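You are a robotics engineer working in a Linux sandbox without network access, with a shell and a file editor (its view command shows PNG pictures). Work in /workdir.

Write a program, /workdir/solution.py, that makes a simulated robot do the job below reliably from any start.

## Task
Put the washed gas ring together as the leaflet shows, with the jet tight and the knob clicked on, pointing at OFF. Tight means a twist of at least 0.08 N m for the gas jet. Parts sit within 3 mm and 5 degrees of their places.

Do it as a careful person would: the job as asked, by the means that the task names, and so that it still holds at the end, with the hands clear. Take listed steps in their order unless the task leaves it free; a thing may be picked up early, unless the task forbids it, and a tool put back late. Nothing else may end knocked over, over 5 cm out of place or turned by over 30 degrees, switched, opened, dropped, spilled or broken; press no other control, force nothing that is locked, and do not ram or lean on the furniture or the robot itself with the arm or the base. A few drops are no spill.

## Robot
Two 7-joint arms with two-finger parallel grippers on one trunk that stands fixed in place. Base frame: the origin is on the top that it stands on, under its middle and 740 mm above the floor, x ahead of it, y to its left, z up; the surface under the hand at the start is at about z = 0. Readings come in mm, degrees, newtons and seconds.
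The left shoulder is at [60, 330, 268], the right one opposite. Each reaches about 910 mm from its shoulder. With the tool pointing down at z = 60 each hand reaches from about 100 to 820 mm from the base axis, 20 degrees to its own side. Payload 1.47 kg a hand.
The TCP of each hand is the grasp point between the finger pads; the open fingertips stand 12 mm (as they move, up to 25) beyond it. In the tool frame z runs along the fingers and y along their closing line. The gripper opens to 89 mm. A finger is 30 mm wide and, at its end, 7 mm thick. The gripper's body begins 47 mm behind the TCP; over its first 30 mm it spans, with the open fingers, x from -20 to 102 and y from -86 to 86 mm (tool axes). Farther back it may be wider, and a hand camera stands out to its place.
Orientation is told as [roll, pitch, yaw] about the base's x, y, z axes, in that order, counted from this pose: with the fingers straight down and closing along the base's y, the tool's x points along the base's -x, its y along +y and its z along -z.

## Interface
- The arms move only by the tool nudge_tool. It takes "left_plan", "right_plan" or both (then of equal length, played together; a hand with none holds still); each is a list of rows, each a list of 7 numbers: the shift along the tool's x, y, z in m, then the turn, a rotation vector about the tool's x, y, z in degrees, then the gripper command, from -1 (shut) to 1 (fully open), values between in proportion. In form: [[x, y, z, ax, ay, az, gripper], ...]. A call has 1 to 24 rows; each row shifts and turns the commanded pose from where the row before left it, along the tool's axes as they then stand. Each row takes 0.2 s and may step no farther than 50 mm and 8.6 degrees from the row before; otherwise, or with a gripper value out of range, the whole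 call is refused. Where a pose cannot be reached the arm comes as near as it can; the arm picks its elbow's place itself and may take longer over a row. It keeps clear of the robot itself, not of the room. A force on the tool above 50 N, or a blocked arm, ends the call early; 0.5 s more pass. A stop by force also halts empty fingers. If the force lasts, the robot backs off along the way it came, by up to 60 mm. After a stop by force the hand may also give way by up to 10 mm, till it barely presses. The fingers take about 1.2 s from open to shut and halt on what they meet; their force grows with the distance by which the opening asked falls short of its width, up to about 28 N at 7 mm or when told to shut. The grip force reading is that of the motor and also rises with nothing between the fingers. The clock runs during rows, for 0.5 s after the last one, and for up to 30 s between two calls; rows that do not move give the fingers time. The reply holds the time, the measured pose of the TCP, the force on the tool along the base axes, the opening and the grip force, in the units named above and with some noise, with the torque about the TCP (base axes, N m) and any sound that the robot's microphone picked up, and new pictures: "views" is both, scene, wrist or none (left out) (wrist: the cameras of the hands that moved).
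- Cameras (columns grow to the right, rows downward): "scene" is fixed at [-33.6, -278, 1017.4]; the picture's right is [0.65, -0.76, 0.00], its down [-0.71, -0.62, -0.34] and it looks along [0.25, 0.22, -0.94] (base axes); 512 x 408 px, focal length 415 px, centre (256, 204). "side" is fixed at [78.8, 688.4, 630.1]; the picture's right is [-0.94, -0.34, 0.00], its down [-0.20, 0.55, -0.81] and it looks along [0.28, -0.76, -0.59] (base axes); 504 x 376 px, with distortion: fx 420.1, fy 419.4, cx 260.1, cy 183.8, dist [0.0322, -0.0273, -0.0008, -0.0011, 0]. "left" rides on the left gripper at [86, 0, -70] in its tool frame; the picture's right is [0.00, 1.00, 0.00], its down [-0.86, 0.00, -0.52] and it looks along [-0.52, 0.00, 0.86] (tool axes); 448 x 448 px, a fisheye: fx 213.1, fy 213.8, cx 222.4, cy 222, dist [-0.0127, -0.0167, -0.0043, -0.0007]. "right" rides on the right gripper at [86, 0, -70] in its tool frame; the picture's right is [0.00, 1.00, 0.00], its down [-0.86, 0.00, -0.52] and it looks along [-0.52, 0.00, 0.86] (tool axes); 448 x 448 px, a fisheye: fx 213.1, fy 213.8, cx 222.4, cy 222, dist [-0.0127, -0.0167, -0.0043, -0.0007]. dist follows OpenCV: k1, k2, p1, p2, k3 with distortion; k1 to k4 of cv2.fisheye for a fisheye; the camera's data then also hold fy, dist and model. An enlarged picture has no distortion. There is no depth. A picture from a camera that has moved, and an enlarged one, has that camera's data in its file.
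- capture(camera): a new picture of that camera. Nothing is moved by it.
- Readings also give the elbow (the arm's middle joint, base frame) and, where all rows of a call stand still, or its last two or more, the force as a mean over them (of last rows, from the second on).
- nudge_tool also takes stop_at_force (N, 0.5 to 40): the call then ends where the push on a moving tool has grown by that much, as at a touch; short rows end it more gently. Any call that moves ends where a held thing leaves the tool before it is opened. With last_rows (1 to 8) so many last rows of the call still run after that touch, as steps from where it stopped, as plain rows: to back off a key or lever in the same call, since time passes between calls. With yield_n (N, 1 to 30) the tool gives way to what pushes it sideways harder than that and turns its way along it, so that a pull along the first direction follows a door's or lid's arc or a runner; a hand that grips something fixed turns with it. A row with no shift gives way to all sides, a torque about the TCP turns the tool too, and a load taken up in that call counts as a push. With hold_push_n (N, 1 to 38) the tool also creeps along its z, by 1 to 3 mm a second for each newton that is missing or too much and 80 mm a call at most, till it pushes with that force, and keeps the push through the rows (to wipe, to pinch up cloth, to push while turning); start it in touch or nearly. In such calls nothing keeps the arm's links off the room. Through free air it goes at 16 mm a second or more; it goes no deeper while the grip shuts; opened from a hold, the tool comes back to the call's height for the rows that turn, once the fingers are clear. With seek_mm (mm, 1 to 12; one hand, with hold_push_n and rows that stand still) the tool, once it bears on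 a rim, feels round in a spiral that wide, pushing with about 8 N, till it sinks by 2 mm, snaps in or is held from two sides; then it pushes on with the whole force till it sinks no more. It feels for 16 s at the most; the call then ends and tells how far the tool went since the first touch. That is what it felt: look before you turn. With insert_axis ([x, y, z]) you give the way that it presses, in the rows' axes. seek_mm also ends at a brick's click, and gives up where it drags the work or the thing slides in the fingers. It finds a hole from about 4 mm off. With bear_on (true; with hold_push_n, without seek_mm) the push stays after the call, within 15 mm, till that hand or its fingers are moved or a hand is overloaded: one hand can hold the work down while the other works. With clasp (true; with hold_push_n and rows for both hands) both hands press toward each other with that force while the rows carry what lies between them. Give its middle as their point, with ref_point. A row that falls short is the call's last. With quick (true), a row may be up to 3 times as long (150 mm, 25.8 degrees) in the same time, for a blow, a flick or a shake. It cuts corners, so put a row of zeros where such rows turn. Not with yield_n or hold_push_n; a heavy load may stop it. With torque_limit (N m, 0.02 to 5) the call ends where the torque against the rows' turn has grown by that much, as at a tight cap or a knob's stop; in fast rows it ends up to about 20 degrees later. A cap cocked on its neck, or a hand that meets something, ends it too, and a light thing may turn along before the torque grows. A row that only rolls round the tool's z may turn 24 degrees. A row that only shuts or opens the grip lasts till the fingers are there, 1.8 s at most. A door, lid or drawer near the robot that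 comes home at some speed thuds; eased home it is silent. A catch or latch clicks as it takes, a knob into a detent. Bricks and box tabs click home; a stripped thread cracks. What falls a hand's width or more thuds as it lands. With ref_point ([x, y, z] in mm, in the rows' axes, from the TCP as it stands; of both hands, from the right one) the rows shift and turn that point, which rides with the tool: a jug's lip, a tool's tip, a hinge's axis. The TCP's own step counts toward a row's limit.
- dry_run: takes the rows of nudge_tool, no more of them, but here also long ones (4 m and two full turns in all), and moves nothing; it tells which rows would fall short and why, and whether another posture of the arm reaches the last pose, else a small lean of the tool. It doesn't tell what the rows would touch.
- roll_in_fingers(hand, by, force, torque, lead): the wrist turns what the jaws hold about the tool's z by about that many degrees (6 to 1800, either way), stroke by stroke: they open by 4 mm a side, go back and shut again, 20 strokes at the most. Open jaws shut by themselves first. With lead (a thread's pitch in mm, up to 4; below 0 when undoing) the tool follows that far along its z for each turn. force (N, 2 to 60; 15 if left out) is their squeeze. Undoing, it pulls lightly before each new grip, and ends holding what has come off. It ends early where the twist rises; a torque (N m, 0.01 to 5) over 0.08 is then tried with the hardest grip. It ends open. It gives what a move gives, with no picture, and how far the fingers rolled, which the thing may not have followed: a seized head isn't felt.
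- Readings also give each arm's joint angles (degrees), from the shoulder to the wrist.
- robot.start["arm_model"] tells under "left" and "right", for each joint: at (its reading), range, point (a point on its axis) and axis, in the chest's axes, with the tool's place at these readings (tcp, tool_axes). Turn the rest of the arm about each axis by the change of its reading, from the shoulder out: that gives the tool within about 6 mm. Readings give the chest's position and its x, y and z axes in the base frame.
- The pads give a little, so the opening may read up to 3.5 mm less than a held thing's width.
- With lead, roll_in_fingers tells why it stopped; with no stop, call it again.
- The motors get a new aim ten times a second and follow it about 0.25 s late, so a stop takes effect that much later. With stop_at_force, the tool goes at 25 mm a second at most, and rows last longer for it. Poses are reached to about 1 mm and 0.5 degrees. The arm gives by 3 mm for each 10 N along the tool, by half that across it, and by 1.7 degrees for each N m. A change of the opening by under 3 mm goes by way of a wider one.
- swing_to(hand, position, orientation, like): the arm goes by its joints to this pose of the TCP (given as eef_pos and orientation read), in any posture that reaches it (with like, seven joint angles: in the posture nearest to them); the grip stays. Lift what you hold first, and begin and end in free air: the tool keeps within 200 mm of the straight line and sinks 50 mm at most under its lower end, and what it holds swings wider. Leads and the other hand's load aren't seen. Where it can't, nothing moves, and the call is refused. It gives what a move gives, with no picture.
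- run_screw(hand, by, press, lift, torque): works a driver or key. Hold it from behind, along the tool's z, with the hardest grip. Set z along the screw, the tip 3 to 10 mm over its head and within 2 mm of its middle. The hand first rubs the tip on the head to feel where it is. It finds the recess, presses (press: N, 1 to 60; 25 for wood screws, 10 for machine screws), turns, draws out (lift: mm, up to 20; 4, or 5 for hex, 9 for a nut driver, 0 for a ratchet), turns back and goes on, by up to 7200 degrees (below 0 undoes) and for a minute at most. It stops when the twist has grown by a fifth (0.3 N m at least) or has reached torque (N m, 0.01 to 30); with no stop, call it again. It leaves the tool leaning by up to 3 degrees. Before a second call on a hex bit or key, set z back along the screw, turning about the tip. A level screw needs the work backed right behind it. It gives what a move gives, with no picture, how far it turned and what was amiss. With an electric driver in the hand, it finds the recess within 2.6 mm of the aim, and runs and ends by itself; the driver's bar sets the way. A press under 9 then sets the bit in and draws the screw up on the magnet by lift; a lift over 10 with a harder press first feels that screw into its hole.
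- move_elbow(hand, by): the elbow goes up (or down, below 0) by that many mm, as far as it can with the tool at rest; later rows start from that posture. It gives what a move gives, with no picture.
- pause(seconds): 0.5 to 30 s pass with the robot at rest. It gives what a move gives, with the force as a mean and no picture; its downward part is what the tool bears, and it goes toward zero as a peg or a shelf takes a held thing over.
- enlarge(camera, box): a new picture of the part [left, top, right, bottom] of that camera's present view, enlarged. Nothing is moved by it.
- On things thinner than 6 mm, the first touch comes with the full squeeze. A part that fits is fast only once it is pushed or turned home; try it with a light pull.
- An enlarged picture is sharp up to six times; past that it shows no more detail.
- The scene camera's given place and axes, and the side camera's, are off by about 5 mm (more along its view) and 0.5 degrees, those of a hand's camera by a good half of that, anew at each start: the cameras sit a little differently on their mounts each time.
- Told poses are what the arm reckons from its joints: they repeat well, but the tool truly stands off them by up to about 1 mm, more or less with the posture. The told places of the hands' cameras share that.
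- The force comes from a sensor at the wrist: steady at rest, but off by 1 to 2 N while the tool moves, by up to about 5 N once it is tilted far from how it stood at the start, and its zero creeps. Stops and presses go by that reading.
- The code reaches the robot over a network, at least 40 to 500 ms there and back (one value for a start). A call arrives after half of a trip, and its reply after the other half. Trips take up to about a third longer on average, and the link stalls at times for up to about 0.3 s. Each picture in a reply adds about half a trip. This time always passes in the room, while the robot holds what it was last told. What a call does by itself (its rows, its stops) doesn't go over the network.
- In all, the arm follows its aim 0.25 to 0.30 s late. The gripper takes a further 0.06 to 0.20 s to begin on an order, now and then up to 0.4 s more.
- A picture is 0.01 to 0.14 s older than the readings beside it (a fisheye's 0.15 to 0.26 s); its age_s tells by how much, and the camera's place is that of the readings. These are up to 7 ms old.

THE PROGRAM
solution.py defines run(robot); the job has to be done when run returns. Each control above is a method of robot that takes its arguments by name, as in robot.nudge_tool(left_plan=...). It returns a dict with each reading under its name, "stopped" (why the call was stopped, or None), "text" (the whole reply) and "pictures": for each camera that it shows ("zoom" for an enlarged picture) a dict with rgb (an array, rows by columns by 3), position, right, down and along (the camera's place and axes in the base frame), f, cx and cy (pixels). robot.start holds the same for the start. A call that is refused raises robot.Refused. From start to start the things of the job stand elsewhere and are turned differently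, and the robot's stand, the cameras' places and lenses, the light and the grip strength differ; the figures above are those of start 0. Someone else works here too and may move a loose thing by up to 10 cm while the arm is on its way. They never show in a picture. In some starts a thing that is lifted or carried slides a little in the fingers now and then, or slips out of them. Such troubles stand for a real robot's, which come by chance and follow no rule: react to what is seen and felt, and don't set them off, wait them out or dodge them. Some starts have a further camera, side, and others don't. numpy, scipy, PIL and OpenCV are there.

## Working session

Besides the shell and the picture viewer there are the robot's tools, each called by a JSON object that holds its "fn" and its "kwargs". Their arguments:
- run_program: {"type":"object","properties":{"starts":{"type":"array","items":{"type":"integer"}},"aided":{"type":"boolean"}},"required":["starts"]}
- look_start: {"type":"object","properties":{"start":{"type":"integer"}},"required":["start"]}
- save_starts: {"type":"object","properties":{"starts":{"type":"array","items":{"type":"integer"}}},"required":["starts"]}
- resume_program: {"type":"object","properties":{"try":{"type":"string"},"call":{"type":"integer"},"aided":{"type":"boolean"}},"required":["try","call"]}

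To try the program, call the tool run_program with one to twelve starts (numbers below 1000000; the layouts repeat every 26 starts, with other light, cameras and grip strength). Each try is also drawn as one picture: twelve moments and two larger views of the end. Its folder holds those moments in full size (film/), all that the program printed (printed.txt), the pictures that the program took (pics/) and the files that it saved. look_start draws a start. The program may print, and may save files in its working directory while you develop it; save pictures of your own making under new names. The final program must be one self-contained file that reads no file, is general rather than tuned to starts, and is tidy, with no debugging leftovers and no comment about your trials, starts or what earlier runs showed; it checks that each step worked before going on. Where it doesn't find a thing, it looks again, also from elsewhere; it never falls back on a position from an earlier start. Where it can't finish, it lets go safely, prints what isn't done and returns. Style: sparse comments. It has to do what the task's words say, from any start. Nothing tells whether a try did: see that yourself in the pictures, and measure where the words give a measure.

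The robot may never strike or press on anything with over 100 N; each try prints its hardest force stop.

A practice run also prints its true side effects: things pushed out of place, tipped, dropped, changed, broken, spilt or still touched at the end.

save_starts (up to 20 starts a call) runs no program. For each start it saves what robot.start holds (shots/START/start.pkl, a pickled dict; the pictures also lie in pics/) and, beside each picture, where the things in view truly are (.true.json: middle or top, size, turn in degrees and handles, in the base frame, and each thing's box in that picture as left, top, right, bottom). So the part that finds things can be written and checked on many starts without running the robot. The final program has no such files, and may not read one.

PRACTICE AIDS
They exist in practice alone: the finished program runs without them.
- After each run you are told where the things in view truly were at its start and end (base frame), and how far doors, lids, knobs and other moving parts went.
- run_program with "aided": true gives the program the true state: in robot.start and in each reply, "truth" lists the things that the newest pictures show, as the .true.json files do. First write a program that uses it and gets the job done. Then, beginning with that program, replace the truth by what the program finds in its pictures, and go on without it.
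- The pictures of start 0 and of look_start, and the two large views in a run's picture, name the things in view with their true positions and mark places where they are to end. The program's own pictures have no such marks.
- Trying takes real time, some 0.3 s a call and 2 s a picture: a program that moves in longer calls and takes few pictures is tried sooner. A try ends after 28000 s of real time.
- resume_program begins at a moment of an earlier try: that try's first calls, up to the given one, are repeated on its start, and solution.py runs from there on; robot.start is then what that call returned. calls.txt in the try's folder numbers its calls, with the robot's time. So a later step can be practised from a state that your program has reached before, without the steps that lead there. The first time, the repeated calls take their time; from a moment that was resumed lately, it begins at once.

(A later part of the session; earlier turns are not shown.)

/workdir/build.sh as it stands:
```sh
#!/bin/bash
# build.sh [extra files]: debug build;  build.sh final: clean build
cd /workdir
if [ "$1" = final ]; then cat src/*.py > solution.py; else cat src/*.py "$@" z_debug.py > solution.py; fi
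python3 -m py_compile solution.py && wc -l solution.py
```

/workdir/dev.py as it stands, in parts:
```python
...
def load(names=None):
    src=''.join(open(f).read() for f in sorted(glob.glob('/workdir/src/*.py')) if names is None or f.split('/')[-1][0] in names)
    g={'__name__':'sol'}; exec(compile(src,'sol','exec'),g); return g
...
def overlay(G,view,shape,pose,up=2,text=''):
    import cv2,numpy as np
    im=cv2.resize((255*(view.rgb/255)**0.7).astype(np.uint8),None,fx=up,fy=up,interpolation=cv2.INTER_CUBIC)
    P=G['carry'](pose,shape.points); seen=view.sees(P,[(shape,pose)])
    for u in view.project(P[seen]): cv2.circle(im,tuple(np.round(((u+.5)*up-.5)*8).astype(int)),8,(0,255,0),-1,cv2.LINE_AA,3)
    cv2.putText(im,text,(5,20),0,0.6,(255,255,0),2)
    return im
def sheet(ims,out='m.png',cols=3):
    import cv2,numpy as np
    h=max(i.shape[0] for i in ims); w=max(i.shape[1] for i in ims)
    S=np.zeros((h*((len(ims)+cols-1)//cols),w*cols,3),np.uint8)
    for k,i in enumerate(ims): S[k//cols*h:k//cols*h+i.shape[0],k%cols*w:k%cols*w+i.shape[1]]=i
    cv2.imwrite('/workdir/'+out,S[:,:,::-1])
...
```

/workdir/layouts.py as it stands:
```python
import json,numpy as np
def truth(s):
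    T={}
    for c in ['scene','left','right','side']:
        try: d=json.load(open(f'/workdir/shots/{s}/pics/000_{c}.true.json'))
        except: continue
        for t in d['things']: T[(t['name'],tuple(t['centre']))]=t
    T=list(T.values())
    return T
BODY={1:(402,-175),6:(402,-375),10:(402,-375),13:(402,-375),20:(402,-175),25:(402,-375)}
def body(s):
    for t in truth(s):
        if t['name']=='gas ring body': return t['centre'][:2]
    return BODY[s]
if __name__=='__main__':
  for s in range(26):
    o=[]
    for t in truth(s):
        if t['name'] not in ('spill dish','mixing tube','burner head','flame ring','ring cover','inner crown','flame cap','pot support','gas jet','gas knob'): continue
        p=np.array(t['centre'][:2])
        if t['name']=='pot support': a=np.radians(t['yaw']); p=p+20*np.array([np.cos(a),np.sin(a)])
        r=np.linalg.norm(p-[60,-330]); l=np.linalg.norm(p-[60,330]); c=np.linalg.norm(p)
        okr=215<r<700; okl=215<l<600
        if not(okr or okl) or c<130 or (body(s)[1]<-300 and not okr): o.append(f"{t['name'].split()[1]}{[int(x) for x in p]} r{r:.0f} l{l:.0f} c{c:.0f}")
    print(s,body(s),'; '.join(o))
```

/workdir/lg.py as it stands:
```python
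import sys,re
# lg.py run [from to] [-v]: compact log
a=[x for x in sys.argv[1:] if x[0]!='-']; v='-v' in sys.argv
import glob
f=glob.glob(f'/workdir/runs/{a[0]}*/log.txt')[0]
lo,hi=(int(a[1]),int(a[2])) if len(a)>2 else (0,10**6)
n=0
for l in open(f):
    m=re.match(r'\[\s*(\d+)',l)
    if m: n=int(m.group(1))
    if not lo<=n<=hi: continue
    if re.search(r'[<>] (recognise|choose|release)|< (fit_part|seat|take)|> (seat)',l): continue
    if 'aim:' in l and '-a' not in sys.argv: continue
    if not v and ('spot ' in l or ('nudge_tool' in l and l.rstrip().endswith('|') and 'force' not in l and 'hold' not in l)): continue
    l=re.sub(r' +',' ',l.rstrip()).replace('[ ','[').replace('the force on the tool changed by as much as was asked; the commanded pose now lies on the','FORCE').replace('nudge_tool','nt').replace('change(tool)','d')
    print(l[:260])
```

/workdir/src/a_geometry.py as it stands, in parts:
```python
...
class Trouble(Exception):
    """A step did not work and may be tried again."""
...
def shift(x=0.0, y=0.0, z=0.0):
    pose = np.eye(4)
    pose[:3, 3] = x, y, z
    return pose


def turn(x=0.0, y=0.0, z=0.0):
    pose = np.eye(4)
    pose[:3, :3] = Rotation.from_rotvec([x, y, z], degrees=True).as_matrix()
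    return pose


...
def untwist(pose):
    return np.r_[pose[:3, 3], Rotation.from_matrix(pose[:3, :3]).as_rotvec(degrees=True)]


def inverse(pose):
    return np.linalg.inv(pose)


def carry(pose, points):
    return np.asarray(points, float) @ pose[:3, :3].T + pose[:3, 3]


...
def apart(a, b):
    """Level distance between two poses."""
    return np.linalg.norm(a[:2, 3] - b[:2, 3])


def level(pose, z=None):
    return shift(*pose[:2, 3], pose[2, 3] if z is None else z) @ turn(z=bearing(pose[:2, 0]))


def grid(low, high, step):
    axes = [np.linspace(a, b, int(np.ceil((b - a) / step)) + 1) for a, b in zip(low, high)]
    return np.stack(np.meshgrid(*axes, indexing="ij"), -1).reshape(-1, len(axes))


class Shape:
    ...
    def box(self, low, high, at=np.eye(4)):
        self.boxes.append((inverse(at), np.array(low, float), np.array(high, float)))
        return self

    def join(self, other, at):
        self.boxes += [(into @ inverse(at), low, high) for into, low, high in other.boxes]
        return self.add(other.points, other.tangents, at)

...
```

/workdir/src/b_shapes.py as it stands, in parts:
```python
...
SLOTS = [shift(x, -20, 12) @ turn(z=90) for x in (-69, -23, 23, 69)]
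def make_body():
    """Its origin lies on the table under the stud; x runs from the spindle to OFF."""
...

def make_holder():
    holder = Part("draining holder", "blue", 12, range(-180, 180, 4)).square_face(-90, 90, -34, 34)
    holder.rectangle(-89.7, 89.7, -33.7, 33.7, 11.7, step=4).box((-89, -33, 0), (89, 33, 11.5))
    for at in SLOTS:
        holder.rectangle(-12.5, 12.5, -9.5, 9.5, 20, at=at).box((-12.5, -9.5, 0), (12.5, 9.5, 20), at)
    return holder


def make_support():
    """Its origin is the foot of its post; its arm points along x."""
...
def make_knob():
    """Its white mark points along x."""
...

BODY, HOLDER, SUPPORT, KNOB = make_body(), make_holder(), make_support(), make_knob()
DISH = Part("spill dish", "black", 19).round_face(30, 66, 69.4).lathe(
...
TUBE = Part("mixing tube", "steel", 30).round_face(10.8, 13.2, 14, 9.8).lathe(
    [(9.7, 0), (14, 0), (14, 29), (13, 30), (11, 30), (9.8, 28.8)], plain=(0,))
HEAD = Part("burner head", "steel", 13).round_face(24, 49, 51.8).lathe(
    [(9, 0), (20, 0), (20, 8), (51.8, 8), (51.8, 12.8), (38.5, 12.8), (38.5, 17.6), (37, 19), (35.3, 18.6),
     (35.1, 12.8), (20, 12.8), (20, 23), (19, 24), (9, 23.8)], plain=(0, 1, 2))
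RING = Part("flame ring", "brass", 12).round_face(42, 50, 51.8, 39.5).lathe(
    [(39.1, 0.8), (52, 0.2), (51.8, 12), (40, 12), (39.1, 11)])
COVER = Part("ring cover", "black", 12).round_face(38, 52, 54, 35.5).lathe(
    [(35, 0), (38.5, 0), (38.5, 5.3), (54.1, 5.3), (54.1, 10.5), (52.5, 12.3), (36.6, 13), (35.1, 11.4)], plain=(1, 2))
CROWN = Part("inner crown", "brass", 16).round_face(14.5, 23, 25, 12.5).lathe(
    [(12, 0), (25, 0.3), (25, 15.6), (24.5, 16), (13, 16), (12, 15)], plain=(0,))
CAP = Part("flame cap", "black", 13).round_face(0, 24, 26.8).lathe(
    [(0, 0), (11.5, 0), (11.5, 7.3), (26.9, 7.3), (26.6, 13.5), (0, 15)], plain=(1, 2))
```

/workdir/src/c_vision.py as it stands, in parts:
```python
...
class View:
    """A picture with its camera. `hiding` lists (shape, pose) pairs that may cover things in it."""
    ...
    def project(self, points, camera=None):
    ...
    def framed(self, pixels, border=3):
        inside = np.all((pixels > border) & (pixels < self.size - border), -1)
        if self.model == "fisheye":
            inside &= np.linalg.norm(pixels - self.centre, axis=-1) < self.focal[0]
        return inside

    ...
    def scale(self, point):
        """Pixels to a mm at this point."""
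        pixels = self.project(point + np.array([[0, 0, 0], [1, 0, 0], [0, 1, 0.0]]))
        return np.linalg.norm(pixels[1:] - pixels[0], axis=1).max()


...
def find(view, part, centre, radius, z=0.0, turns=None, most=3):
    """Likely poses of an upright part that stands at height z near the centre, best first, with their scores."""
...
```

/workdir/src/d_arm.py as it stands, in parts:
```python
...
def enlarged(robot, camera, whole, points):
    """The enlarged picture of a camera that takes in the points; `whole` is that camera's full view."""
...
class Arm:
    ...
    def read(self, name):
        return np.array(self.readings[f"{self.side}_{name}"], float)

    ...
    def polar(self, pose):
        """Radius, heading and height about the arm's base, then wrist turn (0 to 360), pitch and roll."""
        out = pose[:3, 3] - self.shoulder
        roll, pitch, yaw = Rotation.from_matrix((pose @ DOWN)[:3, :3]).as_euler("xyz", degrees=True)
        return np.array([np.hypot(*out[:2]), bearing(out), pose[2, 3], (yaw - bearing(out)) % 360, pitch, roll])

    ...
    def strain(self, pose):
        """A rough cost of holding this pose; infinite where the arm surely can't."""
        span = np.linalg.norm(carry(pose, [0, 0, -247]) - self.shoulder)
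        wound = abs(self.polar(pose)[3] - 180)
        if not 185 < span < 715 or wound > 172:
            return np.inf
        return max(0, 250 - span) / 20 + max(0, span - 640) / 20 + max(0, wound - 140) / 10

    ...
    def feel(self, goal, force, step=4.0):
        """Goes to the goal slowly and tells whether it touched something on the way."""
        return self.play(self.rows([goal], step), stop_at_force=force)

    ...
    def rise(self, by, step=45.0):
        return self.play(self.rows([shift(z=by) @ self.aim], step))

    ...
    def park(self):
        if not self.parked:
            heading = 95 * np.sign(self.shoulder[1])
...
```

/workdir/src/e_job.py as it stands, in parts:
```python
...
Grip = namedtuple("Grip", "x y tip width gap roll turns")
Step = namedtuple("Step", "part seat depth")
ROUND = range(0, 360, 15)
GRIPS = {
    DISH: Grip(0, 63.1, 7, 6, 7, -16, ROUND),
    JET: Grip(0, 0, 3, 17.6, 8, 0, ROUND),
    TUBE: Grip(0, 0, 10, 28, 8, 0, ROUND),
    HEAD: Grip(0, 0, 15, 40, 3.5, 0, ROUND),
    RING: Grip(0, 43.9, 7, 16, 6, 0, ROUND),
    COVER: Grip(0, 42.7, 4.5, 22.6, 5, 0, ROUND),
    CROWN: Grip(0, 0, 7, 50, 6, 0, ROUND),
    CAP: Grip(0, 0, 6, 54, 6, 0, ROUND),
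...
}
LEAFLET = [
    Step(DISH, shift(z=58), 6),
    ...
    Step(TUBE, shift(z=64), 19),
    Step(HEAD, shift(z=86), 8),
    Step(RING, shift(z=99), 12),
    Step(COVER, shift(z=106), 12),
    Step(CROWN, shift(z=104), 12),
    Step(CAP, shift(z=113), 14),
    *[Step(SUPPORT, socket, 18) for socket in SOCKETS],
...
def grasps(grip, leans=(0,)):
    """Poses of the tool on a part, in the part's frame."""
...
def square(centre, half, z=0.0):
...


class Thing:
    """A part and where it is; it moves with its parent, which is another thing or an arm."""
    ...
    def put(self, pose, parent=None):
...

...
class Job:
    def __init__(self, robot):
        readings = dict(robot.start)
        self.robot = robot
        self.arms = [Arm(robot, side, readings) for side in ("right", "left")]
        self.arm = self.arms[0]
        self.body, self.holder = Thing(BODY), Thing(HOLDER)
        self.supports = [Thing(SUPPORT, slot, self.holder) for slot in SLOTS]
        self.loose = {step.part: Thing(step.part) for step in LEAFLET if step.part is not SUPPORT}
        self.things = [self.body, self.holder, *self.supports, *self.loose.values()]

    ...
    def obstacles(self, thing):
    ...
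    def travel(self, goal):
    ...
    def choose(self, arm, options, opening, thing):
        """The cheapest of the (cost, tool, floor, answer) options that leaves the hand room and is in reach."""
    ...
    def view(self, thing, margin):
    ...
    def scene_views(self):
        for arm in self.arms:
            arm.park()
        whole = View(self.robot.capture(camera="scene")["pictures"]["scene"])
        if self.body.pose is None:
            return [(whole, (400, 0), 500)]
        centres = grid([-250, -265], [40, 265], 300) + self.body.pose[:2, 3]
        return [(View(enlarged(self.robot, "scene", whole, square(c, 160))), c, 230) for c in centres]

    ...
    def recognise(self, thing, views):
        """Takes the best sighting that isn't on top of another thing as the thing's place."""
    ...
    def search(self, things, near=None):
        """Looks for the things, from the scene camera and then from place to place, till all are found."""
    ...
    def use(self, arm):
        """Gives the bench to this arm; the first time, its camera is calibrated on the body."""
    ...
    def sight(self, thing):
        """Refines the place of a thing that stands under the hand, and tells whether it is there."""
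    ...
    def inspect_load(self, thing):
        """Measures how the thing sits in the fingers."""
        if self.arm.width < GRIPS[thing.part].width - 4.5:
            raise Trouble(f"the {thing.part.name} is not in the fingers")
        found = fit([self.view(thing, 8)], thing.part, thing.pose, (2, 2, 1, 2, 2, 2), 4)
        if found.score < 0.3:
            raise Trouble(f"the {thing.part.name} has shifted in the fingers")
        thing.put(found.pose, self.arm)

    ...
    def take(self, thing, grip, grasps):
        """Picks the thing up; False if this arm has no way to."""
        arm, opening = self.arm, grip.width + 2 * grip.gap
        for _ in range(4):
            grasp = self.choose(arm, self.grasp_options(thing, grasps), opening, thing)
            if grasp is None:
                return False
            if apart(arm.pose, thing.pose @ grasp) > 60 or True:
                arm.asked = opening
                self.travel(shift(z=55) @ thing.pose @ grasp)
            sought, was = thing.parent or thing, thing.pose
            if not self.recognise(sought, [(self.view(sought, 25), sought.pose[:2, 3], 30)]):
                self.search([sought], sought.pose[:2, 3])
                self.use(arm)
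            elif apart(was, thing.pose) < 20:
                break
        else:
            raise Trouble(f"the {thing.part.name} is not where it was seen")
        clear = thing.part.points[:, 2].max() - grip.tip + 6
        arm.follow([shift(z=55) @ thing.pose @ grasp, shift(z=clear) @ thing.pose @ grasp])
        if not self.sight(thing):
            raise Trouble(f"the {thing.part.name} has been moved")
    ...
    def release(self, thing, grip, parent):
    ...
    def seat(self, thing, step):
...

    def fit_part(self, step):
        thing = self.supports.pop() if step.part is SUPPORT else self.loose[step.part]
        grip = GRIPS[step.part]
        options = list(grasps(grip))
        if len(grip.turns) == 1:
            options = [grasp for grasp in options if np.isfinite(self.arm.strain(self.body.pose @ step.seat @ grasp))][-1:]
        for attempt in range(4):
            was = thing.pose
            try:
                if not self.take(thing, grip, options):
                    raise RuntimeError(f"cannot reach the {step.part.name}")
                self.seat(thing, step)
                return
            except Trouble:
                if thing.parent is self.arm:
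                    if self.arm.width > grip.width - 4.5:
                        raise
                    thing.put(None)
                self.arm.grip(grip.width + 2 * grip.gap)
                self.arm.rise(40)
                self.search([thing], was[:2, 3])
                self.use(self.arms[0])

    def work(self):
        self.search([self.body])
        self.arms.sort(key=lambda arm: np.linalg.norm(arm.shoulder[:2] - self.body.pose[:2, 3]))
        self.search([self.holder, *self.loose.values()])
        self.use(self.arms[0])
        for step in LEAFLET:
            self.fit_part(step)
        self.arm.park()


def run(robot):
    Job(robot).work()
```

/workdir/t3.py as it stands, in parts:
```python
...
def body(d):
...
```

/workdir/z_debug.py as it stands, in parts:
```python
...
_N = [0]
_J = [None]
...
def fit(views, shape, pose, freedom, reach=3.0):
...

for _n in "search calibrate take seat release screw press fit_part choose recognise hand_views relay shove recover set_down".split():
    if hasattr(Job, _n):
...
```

```bash
cd /workdir
python3 - <<'E'
p='src/e_job.py'; s=open(p).read()
s=s.replace('''    Step(HEAD, shift(z=86), 8),
    Step(RING, shift(z=99), 12),
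    Step(COVER, shift(z=106), 12),
    Step(CROWN, shift(z=104), 12),
    Step(CAP, shift(z=113), 14),''','''    Step(HEAD, shift(z=74), 20),
    Step(RING, shift(z=87), 11),
    Step(COVER, shift(z=94), 6),
    Step(CROWN, shift(z=94), 14),
    Step(CAP, shift(z=103), 14),''')
s=s.replace("CROWN: Grip(0, 0, 7, 50, 6, 0, ROUND)","CROWN: Grip(0, 0, 10, 50, 6, 0, ROUND)")
s=s.replace('''LEAFLET = [''','''LOW_GRIPS = {KNOB: Grip(0, 0, 2, 36, 8, 0, ROUND), CROWN: GRIPS[CROWN]._replace(tip=2), TUBE: GRIPS[TUBE]._replace(tip=5)}
LEANS = (0, 15, -15, 30, -30, 45, -45)
LEAFLET = [''')
s=s.replace('''            if apart(arm.pose, thing.pose @ grasp) > 60 or True:
                arm.asked = opening
                self.travel(shift(z=55) @ thing.pose @ grasp)
''','''            arm.asked, arm.grip_in_use = opening, grip
            self.travel(shift(z=55) @ thing.pose @ grasp)
''')
s=s.replace('''            if not self.recognise(sought, [(self.view(sought, 25), sought.pose[:2, 3], 30)]):
''','''            if not (self.recognise(sought, [(self.view(sought, 25), sought.pose[:2, 3], 30)]) or self.sight(thing)):
''')
s=s.replace("if self.arm.width < GRIPS[thing.part].width - 4.5:","if self.arm.width < self.arm.grip_in_use.width - 4.5:")
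a=s.index("    def fit_part("); b=s.index("    def work(")
s=s[:a]+'''    def set_down(self, thing):
        """Stands the held thing on a bare spot where the main hand can take it upright."""
        arm, main, points = self.arm, self.arms[0], self.obstacles(thing)[:, :2]
        size, options = np.linalg.norm(thing.part.points[:, :2], axis=1).max(), []
        for place in carry(self.body.pose, grid([-270, -280, 0], [40, 280, 0], 20)):
            pose = shift(*place[:2])
            room = np.linalg.norm(points - place[:2], axis=1).min() - size
            radius, heading = main.polar(pose)[:2]
            on_body = np.all(np.abs(carry(inverse(self.body.pose), place)[:2] - (-22, 0)) < (120, 102))
            if room > 20 and not on_body and 270 < radius < 600 and np.hypot(*place[:2]) > 220:
                options.append((apart(pose, thing.pose) / 300 + 60 / min(room, 70), pose @ turn(z=heading)))
        spots = [(cost, pose @ turn(z=side * yaw)) for cost, pose in sorted(options, key=lambda item: item[0])[:12:3]
                 for side in (1, -1) for yaw in range(45, 136, 15)]
        options = [(cost, pose @ inverse(thing.local), 0, pose) for cost, pose in spots]
        pose = self.choose(arm, options, arm.grip_in_use.width + 7, thing)
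        if pose is None:
            raise Trouble(f"no room to put the {thing.part.name} down")
        self.travel(shift(z=40) @ pose @ inverse(thing.local))
        self.inspect_load(thing)
        arm.feel(shift(z=6) @ pose @ inverse(thing.local), 6) or arm.feel(shift(z=-4) @ pose @ inverse(thing.local), 6, 1.0)
        self.release(thing, arm.grip_in_use, None)
        thing.put(level(thing.pose, 0))

    def bring_out(self, thing):
        """Moves a thing that the main hand can't take upright, with a leaning grip or with the other hand."""
        grip = LOW_GRIPS.get(thing.part, GRIPS[thing.part])
        for arm in self.arms:
            self.use(arm)
            self.search([thing], thing.pose[:2, 3])
            self.use(arm)
            if self.take(thing, grip, list(grasps(grip, LEANS))):
                return self.set_down(thing)
        raise RuntimeError(f"cannot reach the {thing.part.name}")

    def fit_part(self, step):
        thing = self.supports.pop() if step.part is SUPPORT else self.loose[step.part]
        grip = GRIPS[step.part]
        options = list(grasps(grip))
        if len(grip.turns) == 1:
            options = [grasp for grasp in options if np.isfinite(self.arm.strain(self.body.pose @ step.seat @ grasp))][:1]
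        for attempt in range(5):
            was = thing.pose
            try:
                self.use(self.arms[0])
                if self.take(thing, grip, options):
                    return self.seat(thing, step)
                self.bring_out(thing)
            except Trouble:
                if thing.parent is self.arm:
                    if self.arm.width > grip.width - 4.5:
                        raise
                    thing.put(None)
                self.arm.grip(grip.width + 2 * grip.gap)
                self.arm.rise(40)
                self.search([thing], was[:2, 3])

'''+s[b:]
open(p,'w').write(s)
E
sed -i 's/relay shove recover set_down/relay shove recover set_down bring_out/' z_debug.py; ./build.sh; grep -n "spot" runs/015_start42/log.txt | grep holder | head
```

```text
1158 solution.py
14:[ 11   13.3]    spot draining holder [(0.39, [352.0, -471.0, -0.0, -2.0])]
15:[ 11   13.3]    spot draining holder [(0.41, [352.0, -471.0, -0.0, -2.0])]
97:[ 35   86.2]    spot draining holder [(0.54, [364.0, -485.0, -0.0, -3.0]), (0.41, [410.0, -487.0, -0.0, -3.0])]
```

{"fn": "run_program", "kwargs": {"starts": [42]}}

```text
start 42: the program ran to its end; ended at 177 s after 75 calls; force stops 0; side effects: none; picture: runs/016_start42/film.png
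truly, at the start (base frame, mm): spill dish middle [444.0, 38.0, 10.0], turned -93.0 degrees; mixing tube middle [156.0, -160.0, 15.0], turned 25.0 degrees; burner head middle [446.0, -359.0, 12.0], turned -86.0 degrees; flame ring middle [283.0, 7.0, 6.0], turned 8.0 degrees; ring cover middle [306.0, -368.0, 7.0], turned -86.0 degrees; inner crown middle [62.0, -177.0, 8.0], turned 58.0 degrees; flame cap middle [152.0, -250.0, 8.0], turned 170.0 degrees; pot support middle [295.0, -479.0, 47.0], turned -93.0 degrees; pot support middle [341.0, -481.0, 47.0], turned -93.0 degrees; pot support middle [387.0, -483.0, 47.0], turned -93.0 degrees; pot support middle [433.0, -485.0, 47.0], turned -93.0 degrees; gas jet middle [94.0, -96.0, 10.0], turned -126.0 degrees; gas knob middle [175.0, 41.0, 13.0], turned -164.0 degrees; blue draining holder middle [364.0, -486.0, 16.0], turned -93.0 degrees; gas ring body middle [402.0, -175.0, 38.0], turned -90.0 degrees; leaflet middle [634.0, -175.0, 133.0], turned -90.0 degrees
truly, at the end (base frame, mm): spill dish middle [444.0, 38.0, 10.0], turned -93.0 degrees; mixing tube middle [156.0, -160.0, 15.0], turned 25.0 degrees; burner head middle [446.0, -359.0, 12.0], turned -86.0 degrees; flame ring middle [283.0, 7.0, 6.0], turned 8.0 degrees; ring cover middle [306.0, -368.0, 7.0], turned -86.0 degrees; inner crown middle [62.0, -177.0, 8.0], turned 58.0 degrees; flame cap middle [152.0, -250.0, 8.0], turned 170.0 degrees; pot support middle [295.0, -479.0, 47.0], turned -93.0 degrees; pot support middle [341.0, -481.0, 47.0], turned -93.0 degrees; pot support middle [387.0, -483.0, 47.0], turned -93.0 degrees; pot support middle [433.0, -485.0, 47.0], turned -93.0 degrees; gas jet middle [94.0, -96.0, 10.0], turned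 -126.0 degrees; gas knob middle [175.0, 41.0, 13.0], turned -164.0 degrees; foil-wrapped potato middle [343.0, 254.0, 24.0], turned 12.0 degrees; foil-wrapped potato middle [343.0, 340.0, 24.0], turned 6.0 degrees; foil-wrapped potato middle [233.0, 254.0, 24.0], turned -10.0 degrees
lf, *a, **k)
  File "solution.py", line 829, in search
    raise Trouble("cannot find the " + " or the ".join(thing.part.name for thing in things))
<run_path>.Trouble: cannot find the draining holder
```

```bash
cd /workdir && grep "spot draining" runs/016_start42/log.txt; cat > t_hold.py <<'E'
import dev,pickle,numpy as np,time,sys,re,json,glob,cv2
G=dev.load('abcd'); globals().update({k:v for k,v in G.items() if not k.startswith('__')})
from layouts import truth
np.set_printoptions(suppress=True,precision=2,linewidth=200)
def pic(f):
    d=json.load(open(f[:-4]+'.json')); d['rgb']=cv2.imread(f)[:,:,::-1]; return d
def holder(s):
    S=sorted([t for t in truth(s%26) if t['name']=='pot support'],key=lambda t:t['centre'][0]); 
    S=list({tuple(t['centre']):t for t in S}.values())
    c=np.mean([t['centre'][:2] for t in S],0); return shift(*c)@turn(z=S[0]['yaw']+90)@shift(0,-3)
ims=[]
for run,s in [('016',42),('010',0),('010',3),('010',6),('010',12),('010',19),('010',25)]:
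    H=holder(s); n=0
    for f in sorted(glob.glob(f'runs/{run}_start{s}/pics/*zoom.png')):
        v=View(pic(f))
        if not v.framed(v.project(carry(H,grid([-80,-30,12],[80,30,12],200)))).all() or v.scale(H[:3,3])<0.5: continue
        c=find(v,HOLDER,H[:2,3],60)
        fs=[fit([v],HOLDER,p,(3,3,.1,.1,.1,3),4) for sc,p in c]
        print(s,f[-12:],[(round(float(sc),2),round(float(g.score),2),untwist(inverse(H)@g.pose)[[0,1,5]].round().tolist()) for (sc,p),g in zip(c,fs)])
        if n<(3 if s==42 else 1) and fs:
            im=dev.overlay(G,v,HOLDER,fs[0].pose,1); u=v.project(H[:3,3]).astype(int); im=cv2.getRectSubPix(im,(300,300),(float(u[0]),float(u[1])))
            ims.append(cv2.resize(im,None,fx=1.5,fy=1.5)); n+=1
dev.sheet(ims,cols=4)
E
python3 t_hold.py
```

```text
[ 11   11.7]    spot draining holder [(0.39, [352.0, -471.0, -0.0, -2.0])]
[ 11   11.7]    spot draining holder [(0.41, [352.0, -471.0, -0.0, -2.0])]
[ 35   81.4]    spot draining holder [(0.35, [364.0, -484.0, 0.0, -4.0]), (0.41, [410.0, -487.0, -0.0, -3.0])]
[ 44   96.5]    spot draining holder [(0.35, [364.0, -484.0, -0.0, -3.0])]
42 010_zoom.png [(0.4, 0.53, [-13.0, 14.0, 1.0]), (0.4, 0.32, [-11.0, 14.0, -180.0]), (0.15, 0.21, [34.0, 15.0, -178.0])]
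42 021_zoom.png [(0.38, 0.47, [6.0, 5.0, -180.0]), (0.38, 0.39, [4.0, 5.0, 1.0]), (0.24, 0.45, [-6.0, -49.0, -99.0])]
42 043_zoom.png [(0.44, 0.59, [-3.0, 2.0, 0.0]), (0.44, 0.28, [-3.0, 3.0, 179.0]), (0.23, 0.5, [47.0, 2.0, 0.0])]
42 055_zoom.png [(0.33, 0.31, [1.0, 1.0, -178.0]), (0.33, 0.33, [0.0, -2.0, 3.0]), (0.16, 0.31, [56.0, 0.0, -176.0])]
0 008_zoom.png [(0.46, 0.45, [5.0, 7.0, 179.0]), (0.46, 0.68, [5.0, 7.0, 0.0]), (0.22, 0.42, [57.0, 7.0, 179.0])]
0 011_zoom.png [(0.47, 0.41, [5.0, 6.0, -180.0]), (0.47, 0.69, [5.0, 7.0, 0.0]), (0.27, 0.39, [55.0, 7.0, 180.0])]
6 009_zoom.png [(0.54, 0.45, [0.0, -2.0, -180.0]), (0.54, 0.58, [3.0, -3.0, 0.0]), (0.21, 0.32, [-50.0, -3.0, -180.0])]
6 021_zoom.png [(0.19, 0.41, [-14.0, -51.0, -93.0]), (0.19, 0.47, [-15.0, -50.0, 86.0]), (0.19, 0.39, [-46.0, -10.0, -180.0])]
25 010_zoom.png [(0.65, 0.48, [-0.0, -5.0, -180.0]), (0.65, 0.66, [-0.0, -4.0, -0.0]), (0.3, 0.37, [-50.0, -5.0, 180.0])]
25 024_zoom.png [(0.24, 0.42, [-4.0, -38.0, -89.0]), (0.24, 0.38, [-2.0, -39.0, 92.0]), (0.21, 0.32, [-47.0, -37.0, -87.0])]
```

View /workdir/m.png

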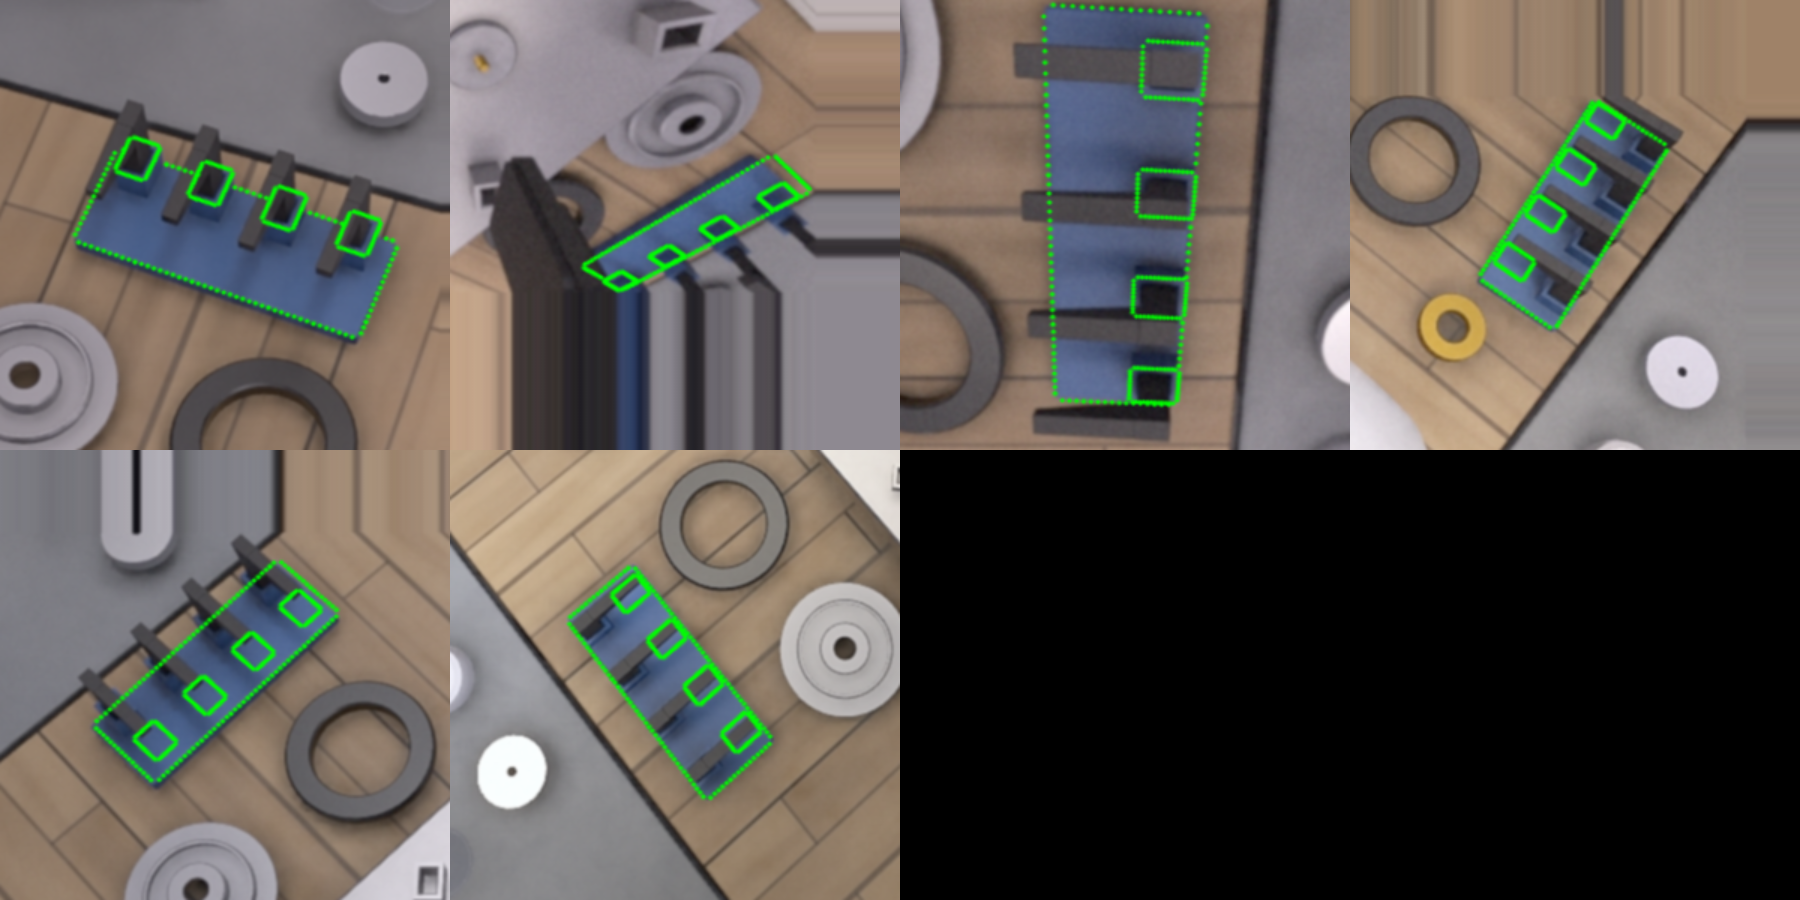

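```bash
cd /workdir && python3 - <<'E'
p='src/b_shapes.py'; s=open(p).read()
s=s.replace('''def make_holder():
''','''def make_holder(filled):
''').replace('''.box((-12.5, -9.5, 0), (12.5, 9.5, 20), at)
    return holder''','''.box((-12.5, -9.5, 0), (12.5, 9.5, 20), at)
    for at in filled:
        holder.join(SUPPORT, at)
    return holder''').replace("BODY, HOLDER, SUPPORT, KNOB = make_body(), make_holder(), make_support(), make_knob()","BODY, SUPPORT, KNOB = make_body(), make_support(), make_knob()")
open(p,'w').write(s)
p='src/e_job.py'; s=open(p).read()
s=s.replace('''        self.body, self.holder = Thing(BODY), Thing(HOLDER)
        self.supports = [Thing(SUPPORT, slot, self.holder) for slot in SLOTS]
''','''        self.filled = list(SLOTS)
        self.body, self.holder = Thing(BODY), Thing(make_holder(self.filled))
''').replace("self.holder, *self.supports, *self.loose","self.holder, *self.loose")
s=s.replace('''        return [(View(enlarged(self.robot, "scene", whole, square(c, 160))), c, 230) for c in centres]''','''        return [(View(enlarged(self.robot, "scene", whole, square(c, 190))), c, 230) for c in centres]''')
s=s.replace('''            sought, was = thing.parent or thing, thing.pose
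            if not (self.recognise(sought, [(self.view(sought, 25), sought.pose[:2, 3], 30)]) or self.sight(thing)):
                self.search([sought], sought.pose[:2, 3])
''','''            was = thing.pose
            seen = thing.parent is None and self.recognise(thing, [(self.view(thing, 25), was[:2, 3], 30)])
            if not (seen or self.sight(thing)):
                self.search([thing.parent or thing], was[:2, 3])
''')
s=s.replace('''        thing = self.supports.pop() if step.part is SUPPORT else self.loose[step.part]
''','''        thing = self.next_support() if step.part is SUPPORT else self.loose[step.part]
''').replace('''    def fit_part(self''','''    def next_support(self):
        if len(self.filled) == len(SLOTS):
            self.search([self.holder], self.holder.pose[:2, 3])
        self.filled.sort(key=lambda slot: self.arms[0].polar(self.holder.pose @ slot)[0])
        self.things.append(Thing(SUPPORT, self.filled.pop(), self.holder))
        self.holder.part = make_holder(self.filled)
        return self.things[-1]

    def fit_part(self''')
open(p,'w').write(s)
E
sed -i 's/^def pic(f):/HOLDER=make_holder(SLOTS)\ndef pic(f):/' t_hold.py; python3 t_hold.py; ./build.sh
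```

```text
42 010_zoom.png [(0.4, 0.62, [-12.0, 15.0, 0.0]), (0.4, 0.31, [-12.0, 16.0, 179.0]), (0.15, 0.32, [34.0, 22.0, -179.0])]
42 021_zoom.png [(0.38, 0.33, [4.0, 4.0, -177.0]), (0.38, 0.38, [-0.0, 5.0, -0.0]), (0.24, 0.48, [-6.0, -48.0, -99.0])]
42 043_zoom.png [(0.44, 0.56, [-2.0, 2.0, 0.0]), (0.44, 0.3, [-2.0, 3.0, 179.0]), (0.23, 0.61, [43.0, 3.0, 0.0])]
42 055_zoom.png [(0.33, 0.34, [-1.0, -0.0, -177.0]), (0.33, 0.41, [-0.0, -2.0, 3.0]), (0.16, 0.31, [55.0, 3.0, -177.0])]
0 008_zoom.png [(0.46, 0.41, [4.0, 7.0, -180.0]), (0.46, 0.8, [4.0, 8.0, 0.0]), (0.22, 0.3, [56.0, 7.0, 176.0])]
0 011_zoom.png [(0.47, 0.39, [4.0, 6.0, -180.0]), (0.47, 0.79, [4.0, 8.0, 0.0]), (0.27, 0.32, [50.0, 6.0, 180.0])]
6 009_zoom.png [(0.54, 0.45, [3.0, -2.0, -179.0]), (0.54, 0.7, [3.0, -2.0, 0.0]), (0.21, 0.26, [-53.0, -3.0, -180.0])]
6 021_zoom.png [(0.19, 0.36, [-14.0, -50.0, -94.0]), (0.19, 0.42, [-15.0, -50.0, 86.0]), (0.19, 0.34, [-46.0, -10.0, -179.0])]
25 010_zoom.png [(0.65, 0.51, [-0.0, -4.0, -180.0]), (0.65, 0.79, [0.0, -4.0, -0.0]), (0.3, 0.37, [-46.0, -4.0, -180.0])]
25 024_zoom.png [(0.24, 0.38, [-4.0, -37.0, -89.0]), (0.24, 0.29, [-1.0, -38.0, 90.0]), (0.21, 0.3, [-49.0, -36.0, -89.0])]
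1169 solution.py
```

{"fn": "run_program", "kwargs": {"starts": [42]}}

```text
start 42: the program ran to its end; ended at 379 s after 191 calls; force stops 0; side effects: burner crown is still touched; picture: runs/017_start42/film.png
truly, at the start (base frame, mm): spill dish middle [444.0, 38.0, 10.0], turned -93.0 degrees; mixing tube middle [156.0, -160.0, 15.0], turned 25.0 degrees; burner head middle [446.0, -359.0, 12.0], turned -86.0 degrees; flame ring middle [283.0, 7.0, 6.0], turned 8.0 degrees; ring cover middle [306.0, -368.0, 7.0], turned -86.0 degrees; inner crown middle [62.0, -177.0, 8.0], turned 58.0 degrees; flame cap middle [152.0, -250.0, 8.0], turned 170.0 degrees; pot support middle [295.0, -479.0, 47.0], turned -93.0 degrees; pot support middle [341.0, -481.0, 47.0], turned -93.0 degrees; pot support middle [387.0, -483.0, 47.0], turned -93.0 degrees; pot support middle [433.0, -485.0, 47.0], turned -93.0 degrees; gas jet middle [94.0, -96.0, 10.0], turned -126.0 degrees; gas knob middle [175.0, 41.0, 13.0], turned -164.0 degrees; blue draining holder middle [364.0, -486.0, 16.0], turned -93.0 degrees; gas ring body middle [402.0, -175.0, 38.0], turned -90.0 degrees; leaflet middle [634.0, -175.0, 133.0], turned -90.0 degrees
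truly, at the end (base frame, mm): spill dish middle [412.0, -175.0, 68.0], turned -109.0 degrees; mixing tube middle [412.0, -175.0, 79.0], turned -51.0 degrees; burner head middle [412.0, -175.0, 86.0], turned -101.0 degrees; flame ring middle [412.0, -175.0, 93.0], turned -172.0 degrees; ring cover middle [413.0, -176.0, 101.0], turned -176.0 degrees; inner crown middle [276.0, 25.0, 35.0], turned 41.0 degrees; flame cap middle [152.0, -250.0, 8.0], turned 170.0 degrees; pot support middle [295.0, -479.0, 47.0], turned -93.0 degrees; pot support middle [341.0, -481.0, 47.0], turned -93.0 degrees; pot support middle [387.0, -483.0, 47.0], turned -93.0 degrees; pot support middle [433.0, -485.0, 47.0], turned -93.0 degrees; gas jet middle [412.0, -175.0, 74.0], turned -172.0 degrees; gas knob middle [175.0, 41.0, 13.0], turned -164.0 degrees; gas ring body middle [402.0, -175.0, 38.0], turned -90.0 degrees; foil-wrapped potato middle [233.0, 254.0, 24.0], turned -10.0 degrees; foil-wrapped potato middle [343.0, 254.0, 24.0], turned 12.0 degrees
f, *a, **k)
  File "solution.py", line 926, in seat
    raise Trouble(f"the arm cannot bring the {thing.part.name} to its place")
<run_path>.Trouble: the arm cannot bring the inner crown to its place
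```

```bash
cd /workdir && cat >> z_debug.py <<'E'


def _save(job, index):
    parents = {id(t): ("t", i) for i, t in enumerate(job.things)}
    parents.update({id(a): ("a", i) for i, a in enumerate(job.arms)})
    arms = [{k: (v.__dict__ if k == "camera" else v) for k, v in a.__dict__.items() if k not in ("robot", "readings", "held")
             and not isinstance(v, tuple)} for a in job.arms]
    things = [(t.part.name, t.local, parents.get(id(t.parent))) for t in job.things]
    _pickle.dump(dict(arms=arms, things=things, filled=job.filled, index=index, arm=job.arms.index(job.arm), n=_N[0],
                      extra={k: v for k, v in job.__dict__.items() if isinstance(v, (np.ndarray, float, int, type(None)))}), open(f"state{index:02d}_{_N[0]}.pkl", "wb"))


def _load(robot, path):
    d = _pickle.load(open(path, "rb"))
    job, readings = Job.__new__(Job), dict(robot.start)
    job.robot, job.arms, job.filled = robot, [], d["filled"]
    job.__dict__.update(d["extra"])
    for state in d["arms"]:
        a = Arm.__new__(Arm); a.__dict__.update(state); a.robot, a.readings = robot, readings
        a.camera = View.__new__(View); a.camera.__dict__.update(state["camera"]); job.arms.append(a)
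    job.arm = job.arms[d["arm"]]
    parts = {p.name: p for p in (BODY, make_holder(job.filled), *[s.part for s in LEAFLET])}
    job.things = [Thing(parts[n], local) for n, local, _ in d["things"]]
    for t, (_, _, p) in zip(job.things, d["things"]):
        t.parent = p and (job.things if p[0] == "t" else job.arms)[p[1]]
    job.body, job.holder = job.things[:2]
    job.loose = {t.part: t for t in job.things[2:] if t.part is not SUPPORT}
    _J[0], _N[0] = job, d["n"]
    return job, d["index"]


_fit_part0 = Job.fit_part


def _fit_part(self, step):
    _save(self, [s is step for s in LEAFLET].index(True))
    return _fit_part0(self, step)


Job.fit_part = _fit_part
if "RESUME" in globals():
    def _run0(robot):
        job, index = _load(robot, RESUME)
        if "EXPERIMENT" in globals():
            return EXPERIMENT(job)
        for step in LEAFLET[index:]:
            job.fit_part(step)
        job.finish()
E
python3 - <<'E'
p='src/e_job.py'; s=open(p).read()
s=s.replace('''    Step(CROWN, shift(z=94), 14),
    Step(CAP, shift(z=103), 14),''','''    Step(CROWN, shift(z=98), 10),
    Step(CAP, shift(z=107), 10),''')
s=s.replace('''        self.arm.park()


def run''','''        self.finish()

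    def finish(self):
        self.arm.park()


def run''')
open(p,'w').write(s)
E
./build.sh
```

```text
1220 solution.py
```

{"fn": "run_program", "kwargs": {"starts": [42]}}

```text
start 42: the program ran to its end; ended at 340 s after 167 calls; force stops 0; side effects: none; picture: runs/018_start42/film.png
truly, at the start (base frame, mm): spill dish middle [444.0, 38.0, 10.0], turned -93.0 degrees; mixing tube middle [156.0, -160.0, 15.0], turned 25.0 degrees; burner head middle [446.0, -359.0, 12.0], turned -86.0 degrees; flame ring middle [283.0, 7.0, 6.0], turned 8.0 degrees; ring cover middle [306.0, -368.0, 7.0], turned -86.0 degrees; inner crown middle [62.0, -177.0, 8.0], turned 58.0 degrees; flame cap middle [152.0, -250.0, 8.0], turned 170.0 degrees; pot support middle [295.0, -479.0, 47.0], turned -93.0 degrees; pot support middle [341.0, -481.0, 47.0], turned -93.0 degrees; pot support middle [387.0, -483.0, 47.0], turned -93.0 degrees; pot support middle [433.0, -485.0, 47.0], turned -93.0 degrees; gas jet middle [94.0, -96.0, 10.0], turned -126.0 degrees; gas knob middle [175.0, 41.0, 13.0], turned -164.0 degrees; blue draining holder middle [364.0, -486.0, 16.0], turned -93.0 degrees; gas ring body middle [402.0, -175.0, 38.0], turned -90.0 degrees; leaflet middle [634.0, -175.0, 133.0], turned -90.0 degrees
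truly, at the end (base frame, mm): spill dish middle [412.0, -174.0, 68.0], turned -109.0 degrees; mixing tube middle [412.0, -175.0, 79.0], turned -48.0 degrees; burner head middle [412.0, -175.0, 86.0], turned -102.0 degrees; flame ring middle [412.0, -175.0, 93.0], turned 158.0 degrees; ring cover middle [411.0, -175.0, 101.0], turned 4.0 degrees; inner crown middle [62.0, -177.0, 8.0], turned 58.0 degrees; flame cap middle [152.0, -250.0, 8.0], turned 170.0 degrees; pot support middle [295.0, -479.0, 47.0], turned -93.0 degrees; pot support middle [341.0, -481.0, 47.0], turned -93.0 degrees; pot support middle [387.0, -483.0, 47.0], turned -93.0 degrees; pot support middle [433.0, -485.0, 47.0], turned -93.0 degrees; gas jet middle [412.0, -175.0, 74.0], turned -171.0 degrees; gas knob middle [175.0, 41.0, 13.0], turned -164.0 degrees; gas ring body middle [402.0, -175.0, 38.0], turned -90.0 degrees
ped or 'out of reach'})")
<run_path>.Trouble: the right arm did not arrive (stopped in row 7 (right hand): the arm was blocked (arm near the robot's body); the commanded pose is now the measured one)
```

```bash
cd /workdir && python3 lg.py 018 150 170 -v | cut -c1-260 | head -50; ls runs/018_start42/state*
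```

```text
[150 315.1] FIT inspect_load ring cover score 0.67 n 325 d [-0.45 -0.3 -0.5 -0.06 -0.2 0. ] in body [-108.23 -193.47 29.93 -0.23 -0.11 -0.02]
[152 315.1] nt r 18 [423.1 -133.5 150. ] [0.1 0.3 -15.3] F [0.5 0.1 -1.7] T [0.05 0.06 -0.01] w 22.4 |
[153 319.9] FIT inspect_load ring cover score 0.67 n 325 d [0.03 -0.02 0.07 0.16 0.14 0. ] in body [-0.22 0.29 121.53 0.18 0.23 89.58]
[154 319.9] nt r 4 [422.8 -133.4 134.3] [0.2 0.3 -14.8] F [0. -0.2 -1.7] T [0.1 -0.01 -0.01] w 22.4 |
[155 321.6] FIT sight gas ring body score 0.63 n 353 d [-0.06 -0.6 -0.1 0.09 0.11 0.13] in body [-0.1 -0.6 0.1 -0.06 0.13 -0.13]
[156 321.6] FIT inspect_load ring cover score 0.66 n 325 d [0. -0.03 0.05 0.05 -0.14 -0. ] in body [-0.06 0.91 105.7 0.08 0.11 90.21]
[157 321.6] nt r 2 [423.3 -134.1 132.9] [0.2 0.3 -14.8] F [0.4 0.3 -1.7] T [0.03 0.04 -0.01] w 22.4 |
[158 323.1] nt r 19 {'stop_at_force': 8} [423.3 -133.8 123.2] [0.2 0.1 -15.2] F [0.2 0.3 -0.6] T [0. -0.05 0.01] w 22.4 | stopped in row 16 (right hand): FORCE row's line, as far along as the tool got
[159 326.9] nt r 1 [423.3 -133.8 123.2] [0.1 0.1 -15.2] F [0.1 -0.1 0.2] T [0.02 0.01 0. ] w 30.0 |
[160 327.9] nt r 4 [423.1 -134.8 163.4] [0.1 0. -15.2] F [0.5 -0.2 0. ] T [0.03 0.08 -0.01] w 30.0 |
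[161 329.3] FIT seat ring cover score 0.63 n 362 d [0.14 -0.02 -0.24 -0.03 0. 0. ] in body [0.1 0.53 94.91 -0.15 0.06 89.81]
[161 329.3] > fit_part inner crown
[161 329.3] > take inner crown[51.96 -167.06 0. 0. 0. 0. ] . .
[161 329.3] > bring_out inner crown[51.96 -167.06 0. 0. 0. 0. ]
[161 329.3] > search ['inner crown'] [51.96 -167.06]
[161 329.3] > hand_views [51.96 -167.06]
[163 329.3] nt r 20 [9.6 -185.7 250.3] [0.3 -0.6 60.4] F [0.4 0. 0.1] T [0. 0.06 -0.01] w 88.4 | stops so far: 1 stopped in row 19 (right hand): the arm was blocked (arm near the robot's body); the commanded pose is now the measured one
[163 334.8] ! TROUBLE in hand_views the right arm did not arrive (stopped in row 19 (right hand): the arm was blocked (arm near the robot's body); the commanded pose is now the measured one)
[163 334.8] ! TROUBLE in search the right arm did not arrive (stopped in row 19 (right hand): the arm was blocked (arm near the robot's body); the commanded pose is now the measured one)
[163 334.8] ! TROUBLE in bring_out the right arm did not arrive (stopped in row 19 (right hand): the arm was blocked (arm near the robot's body); the commanded pose is now the measured one)
[164 334.8] nt r 1 [9.8 -185.5 250.2] [0.3 -0.6 60.3] F [0.5 -0.2 0.2] T [0.04 0.06 -0.01] w 61.6 | stops so far: 1
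[165 336.2] nt r 1 [9.9 -185.6 290.7] [0.4 -0.6 60.4] F [0.4 0. 0.1] T [0.01 0.06 0. ] w 61.6 | stops so far: 1
[165 337.1] > search ['inner crown'] [51.96 -167.06]
[165 337.1] > hand_views [51.96 -167.06]
[167 337.1] nt r 8 [9. -181.2 250.6] [0.3 -0.5 59.8] F [0.7 0.2 -0.5] T [-0.03 0.11 0. ] w 88.4 | stops so far: 2 stopped in row 7 (right hand): the arm was blocked (arm near the robot's body); the commanded pose is now the measured one
[167 340.2] ! TROUBLE in hand_views the right arm did not arrive (stopped in row 7 (right hand): the arm was blocked (arm near the robot's body); the commanded pose is now the measured one)
[167 340.2] ! TROUBLE in search the right arm did not arrive (stopped in row 7 (right hand): the arm was blocked (arm near the robot's body); the commanded pose is now the measured one)
[167 340.2] ! TROUBLE in fit_part the right arm did not arrive (stopped in row 7 (right hand): the arm was blocked (arm near the robot's body); the commanded pose is now the measured one)
[167 340.2] ile "solution.py", line 625, in follow
 raise Trouble(f"the {self.side} arm did not arrive ({stopped or 'out of reach'})")
<run_path>.Trouble: the right arm did not arrive (stopped in row 7 (right hand): the arm was blocked (arm near the robot's body); the commanded pose is now the measured one)

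runs/018_start42/state00_22.pkl
runs/018_start42/state01_51.pkl
runs/018_start42/state02_74.pkl
runs/018_start42/state03_96.pkl
runs/018_start42/state04_118.pkl
runs/018_start42/state05_140.pkl
runs/018_start42/state06_161.pkl
```

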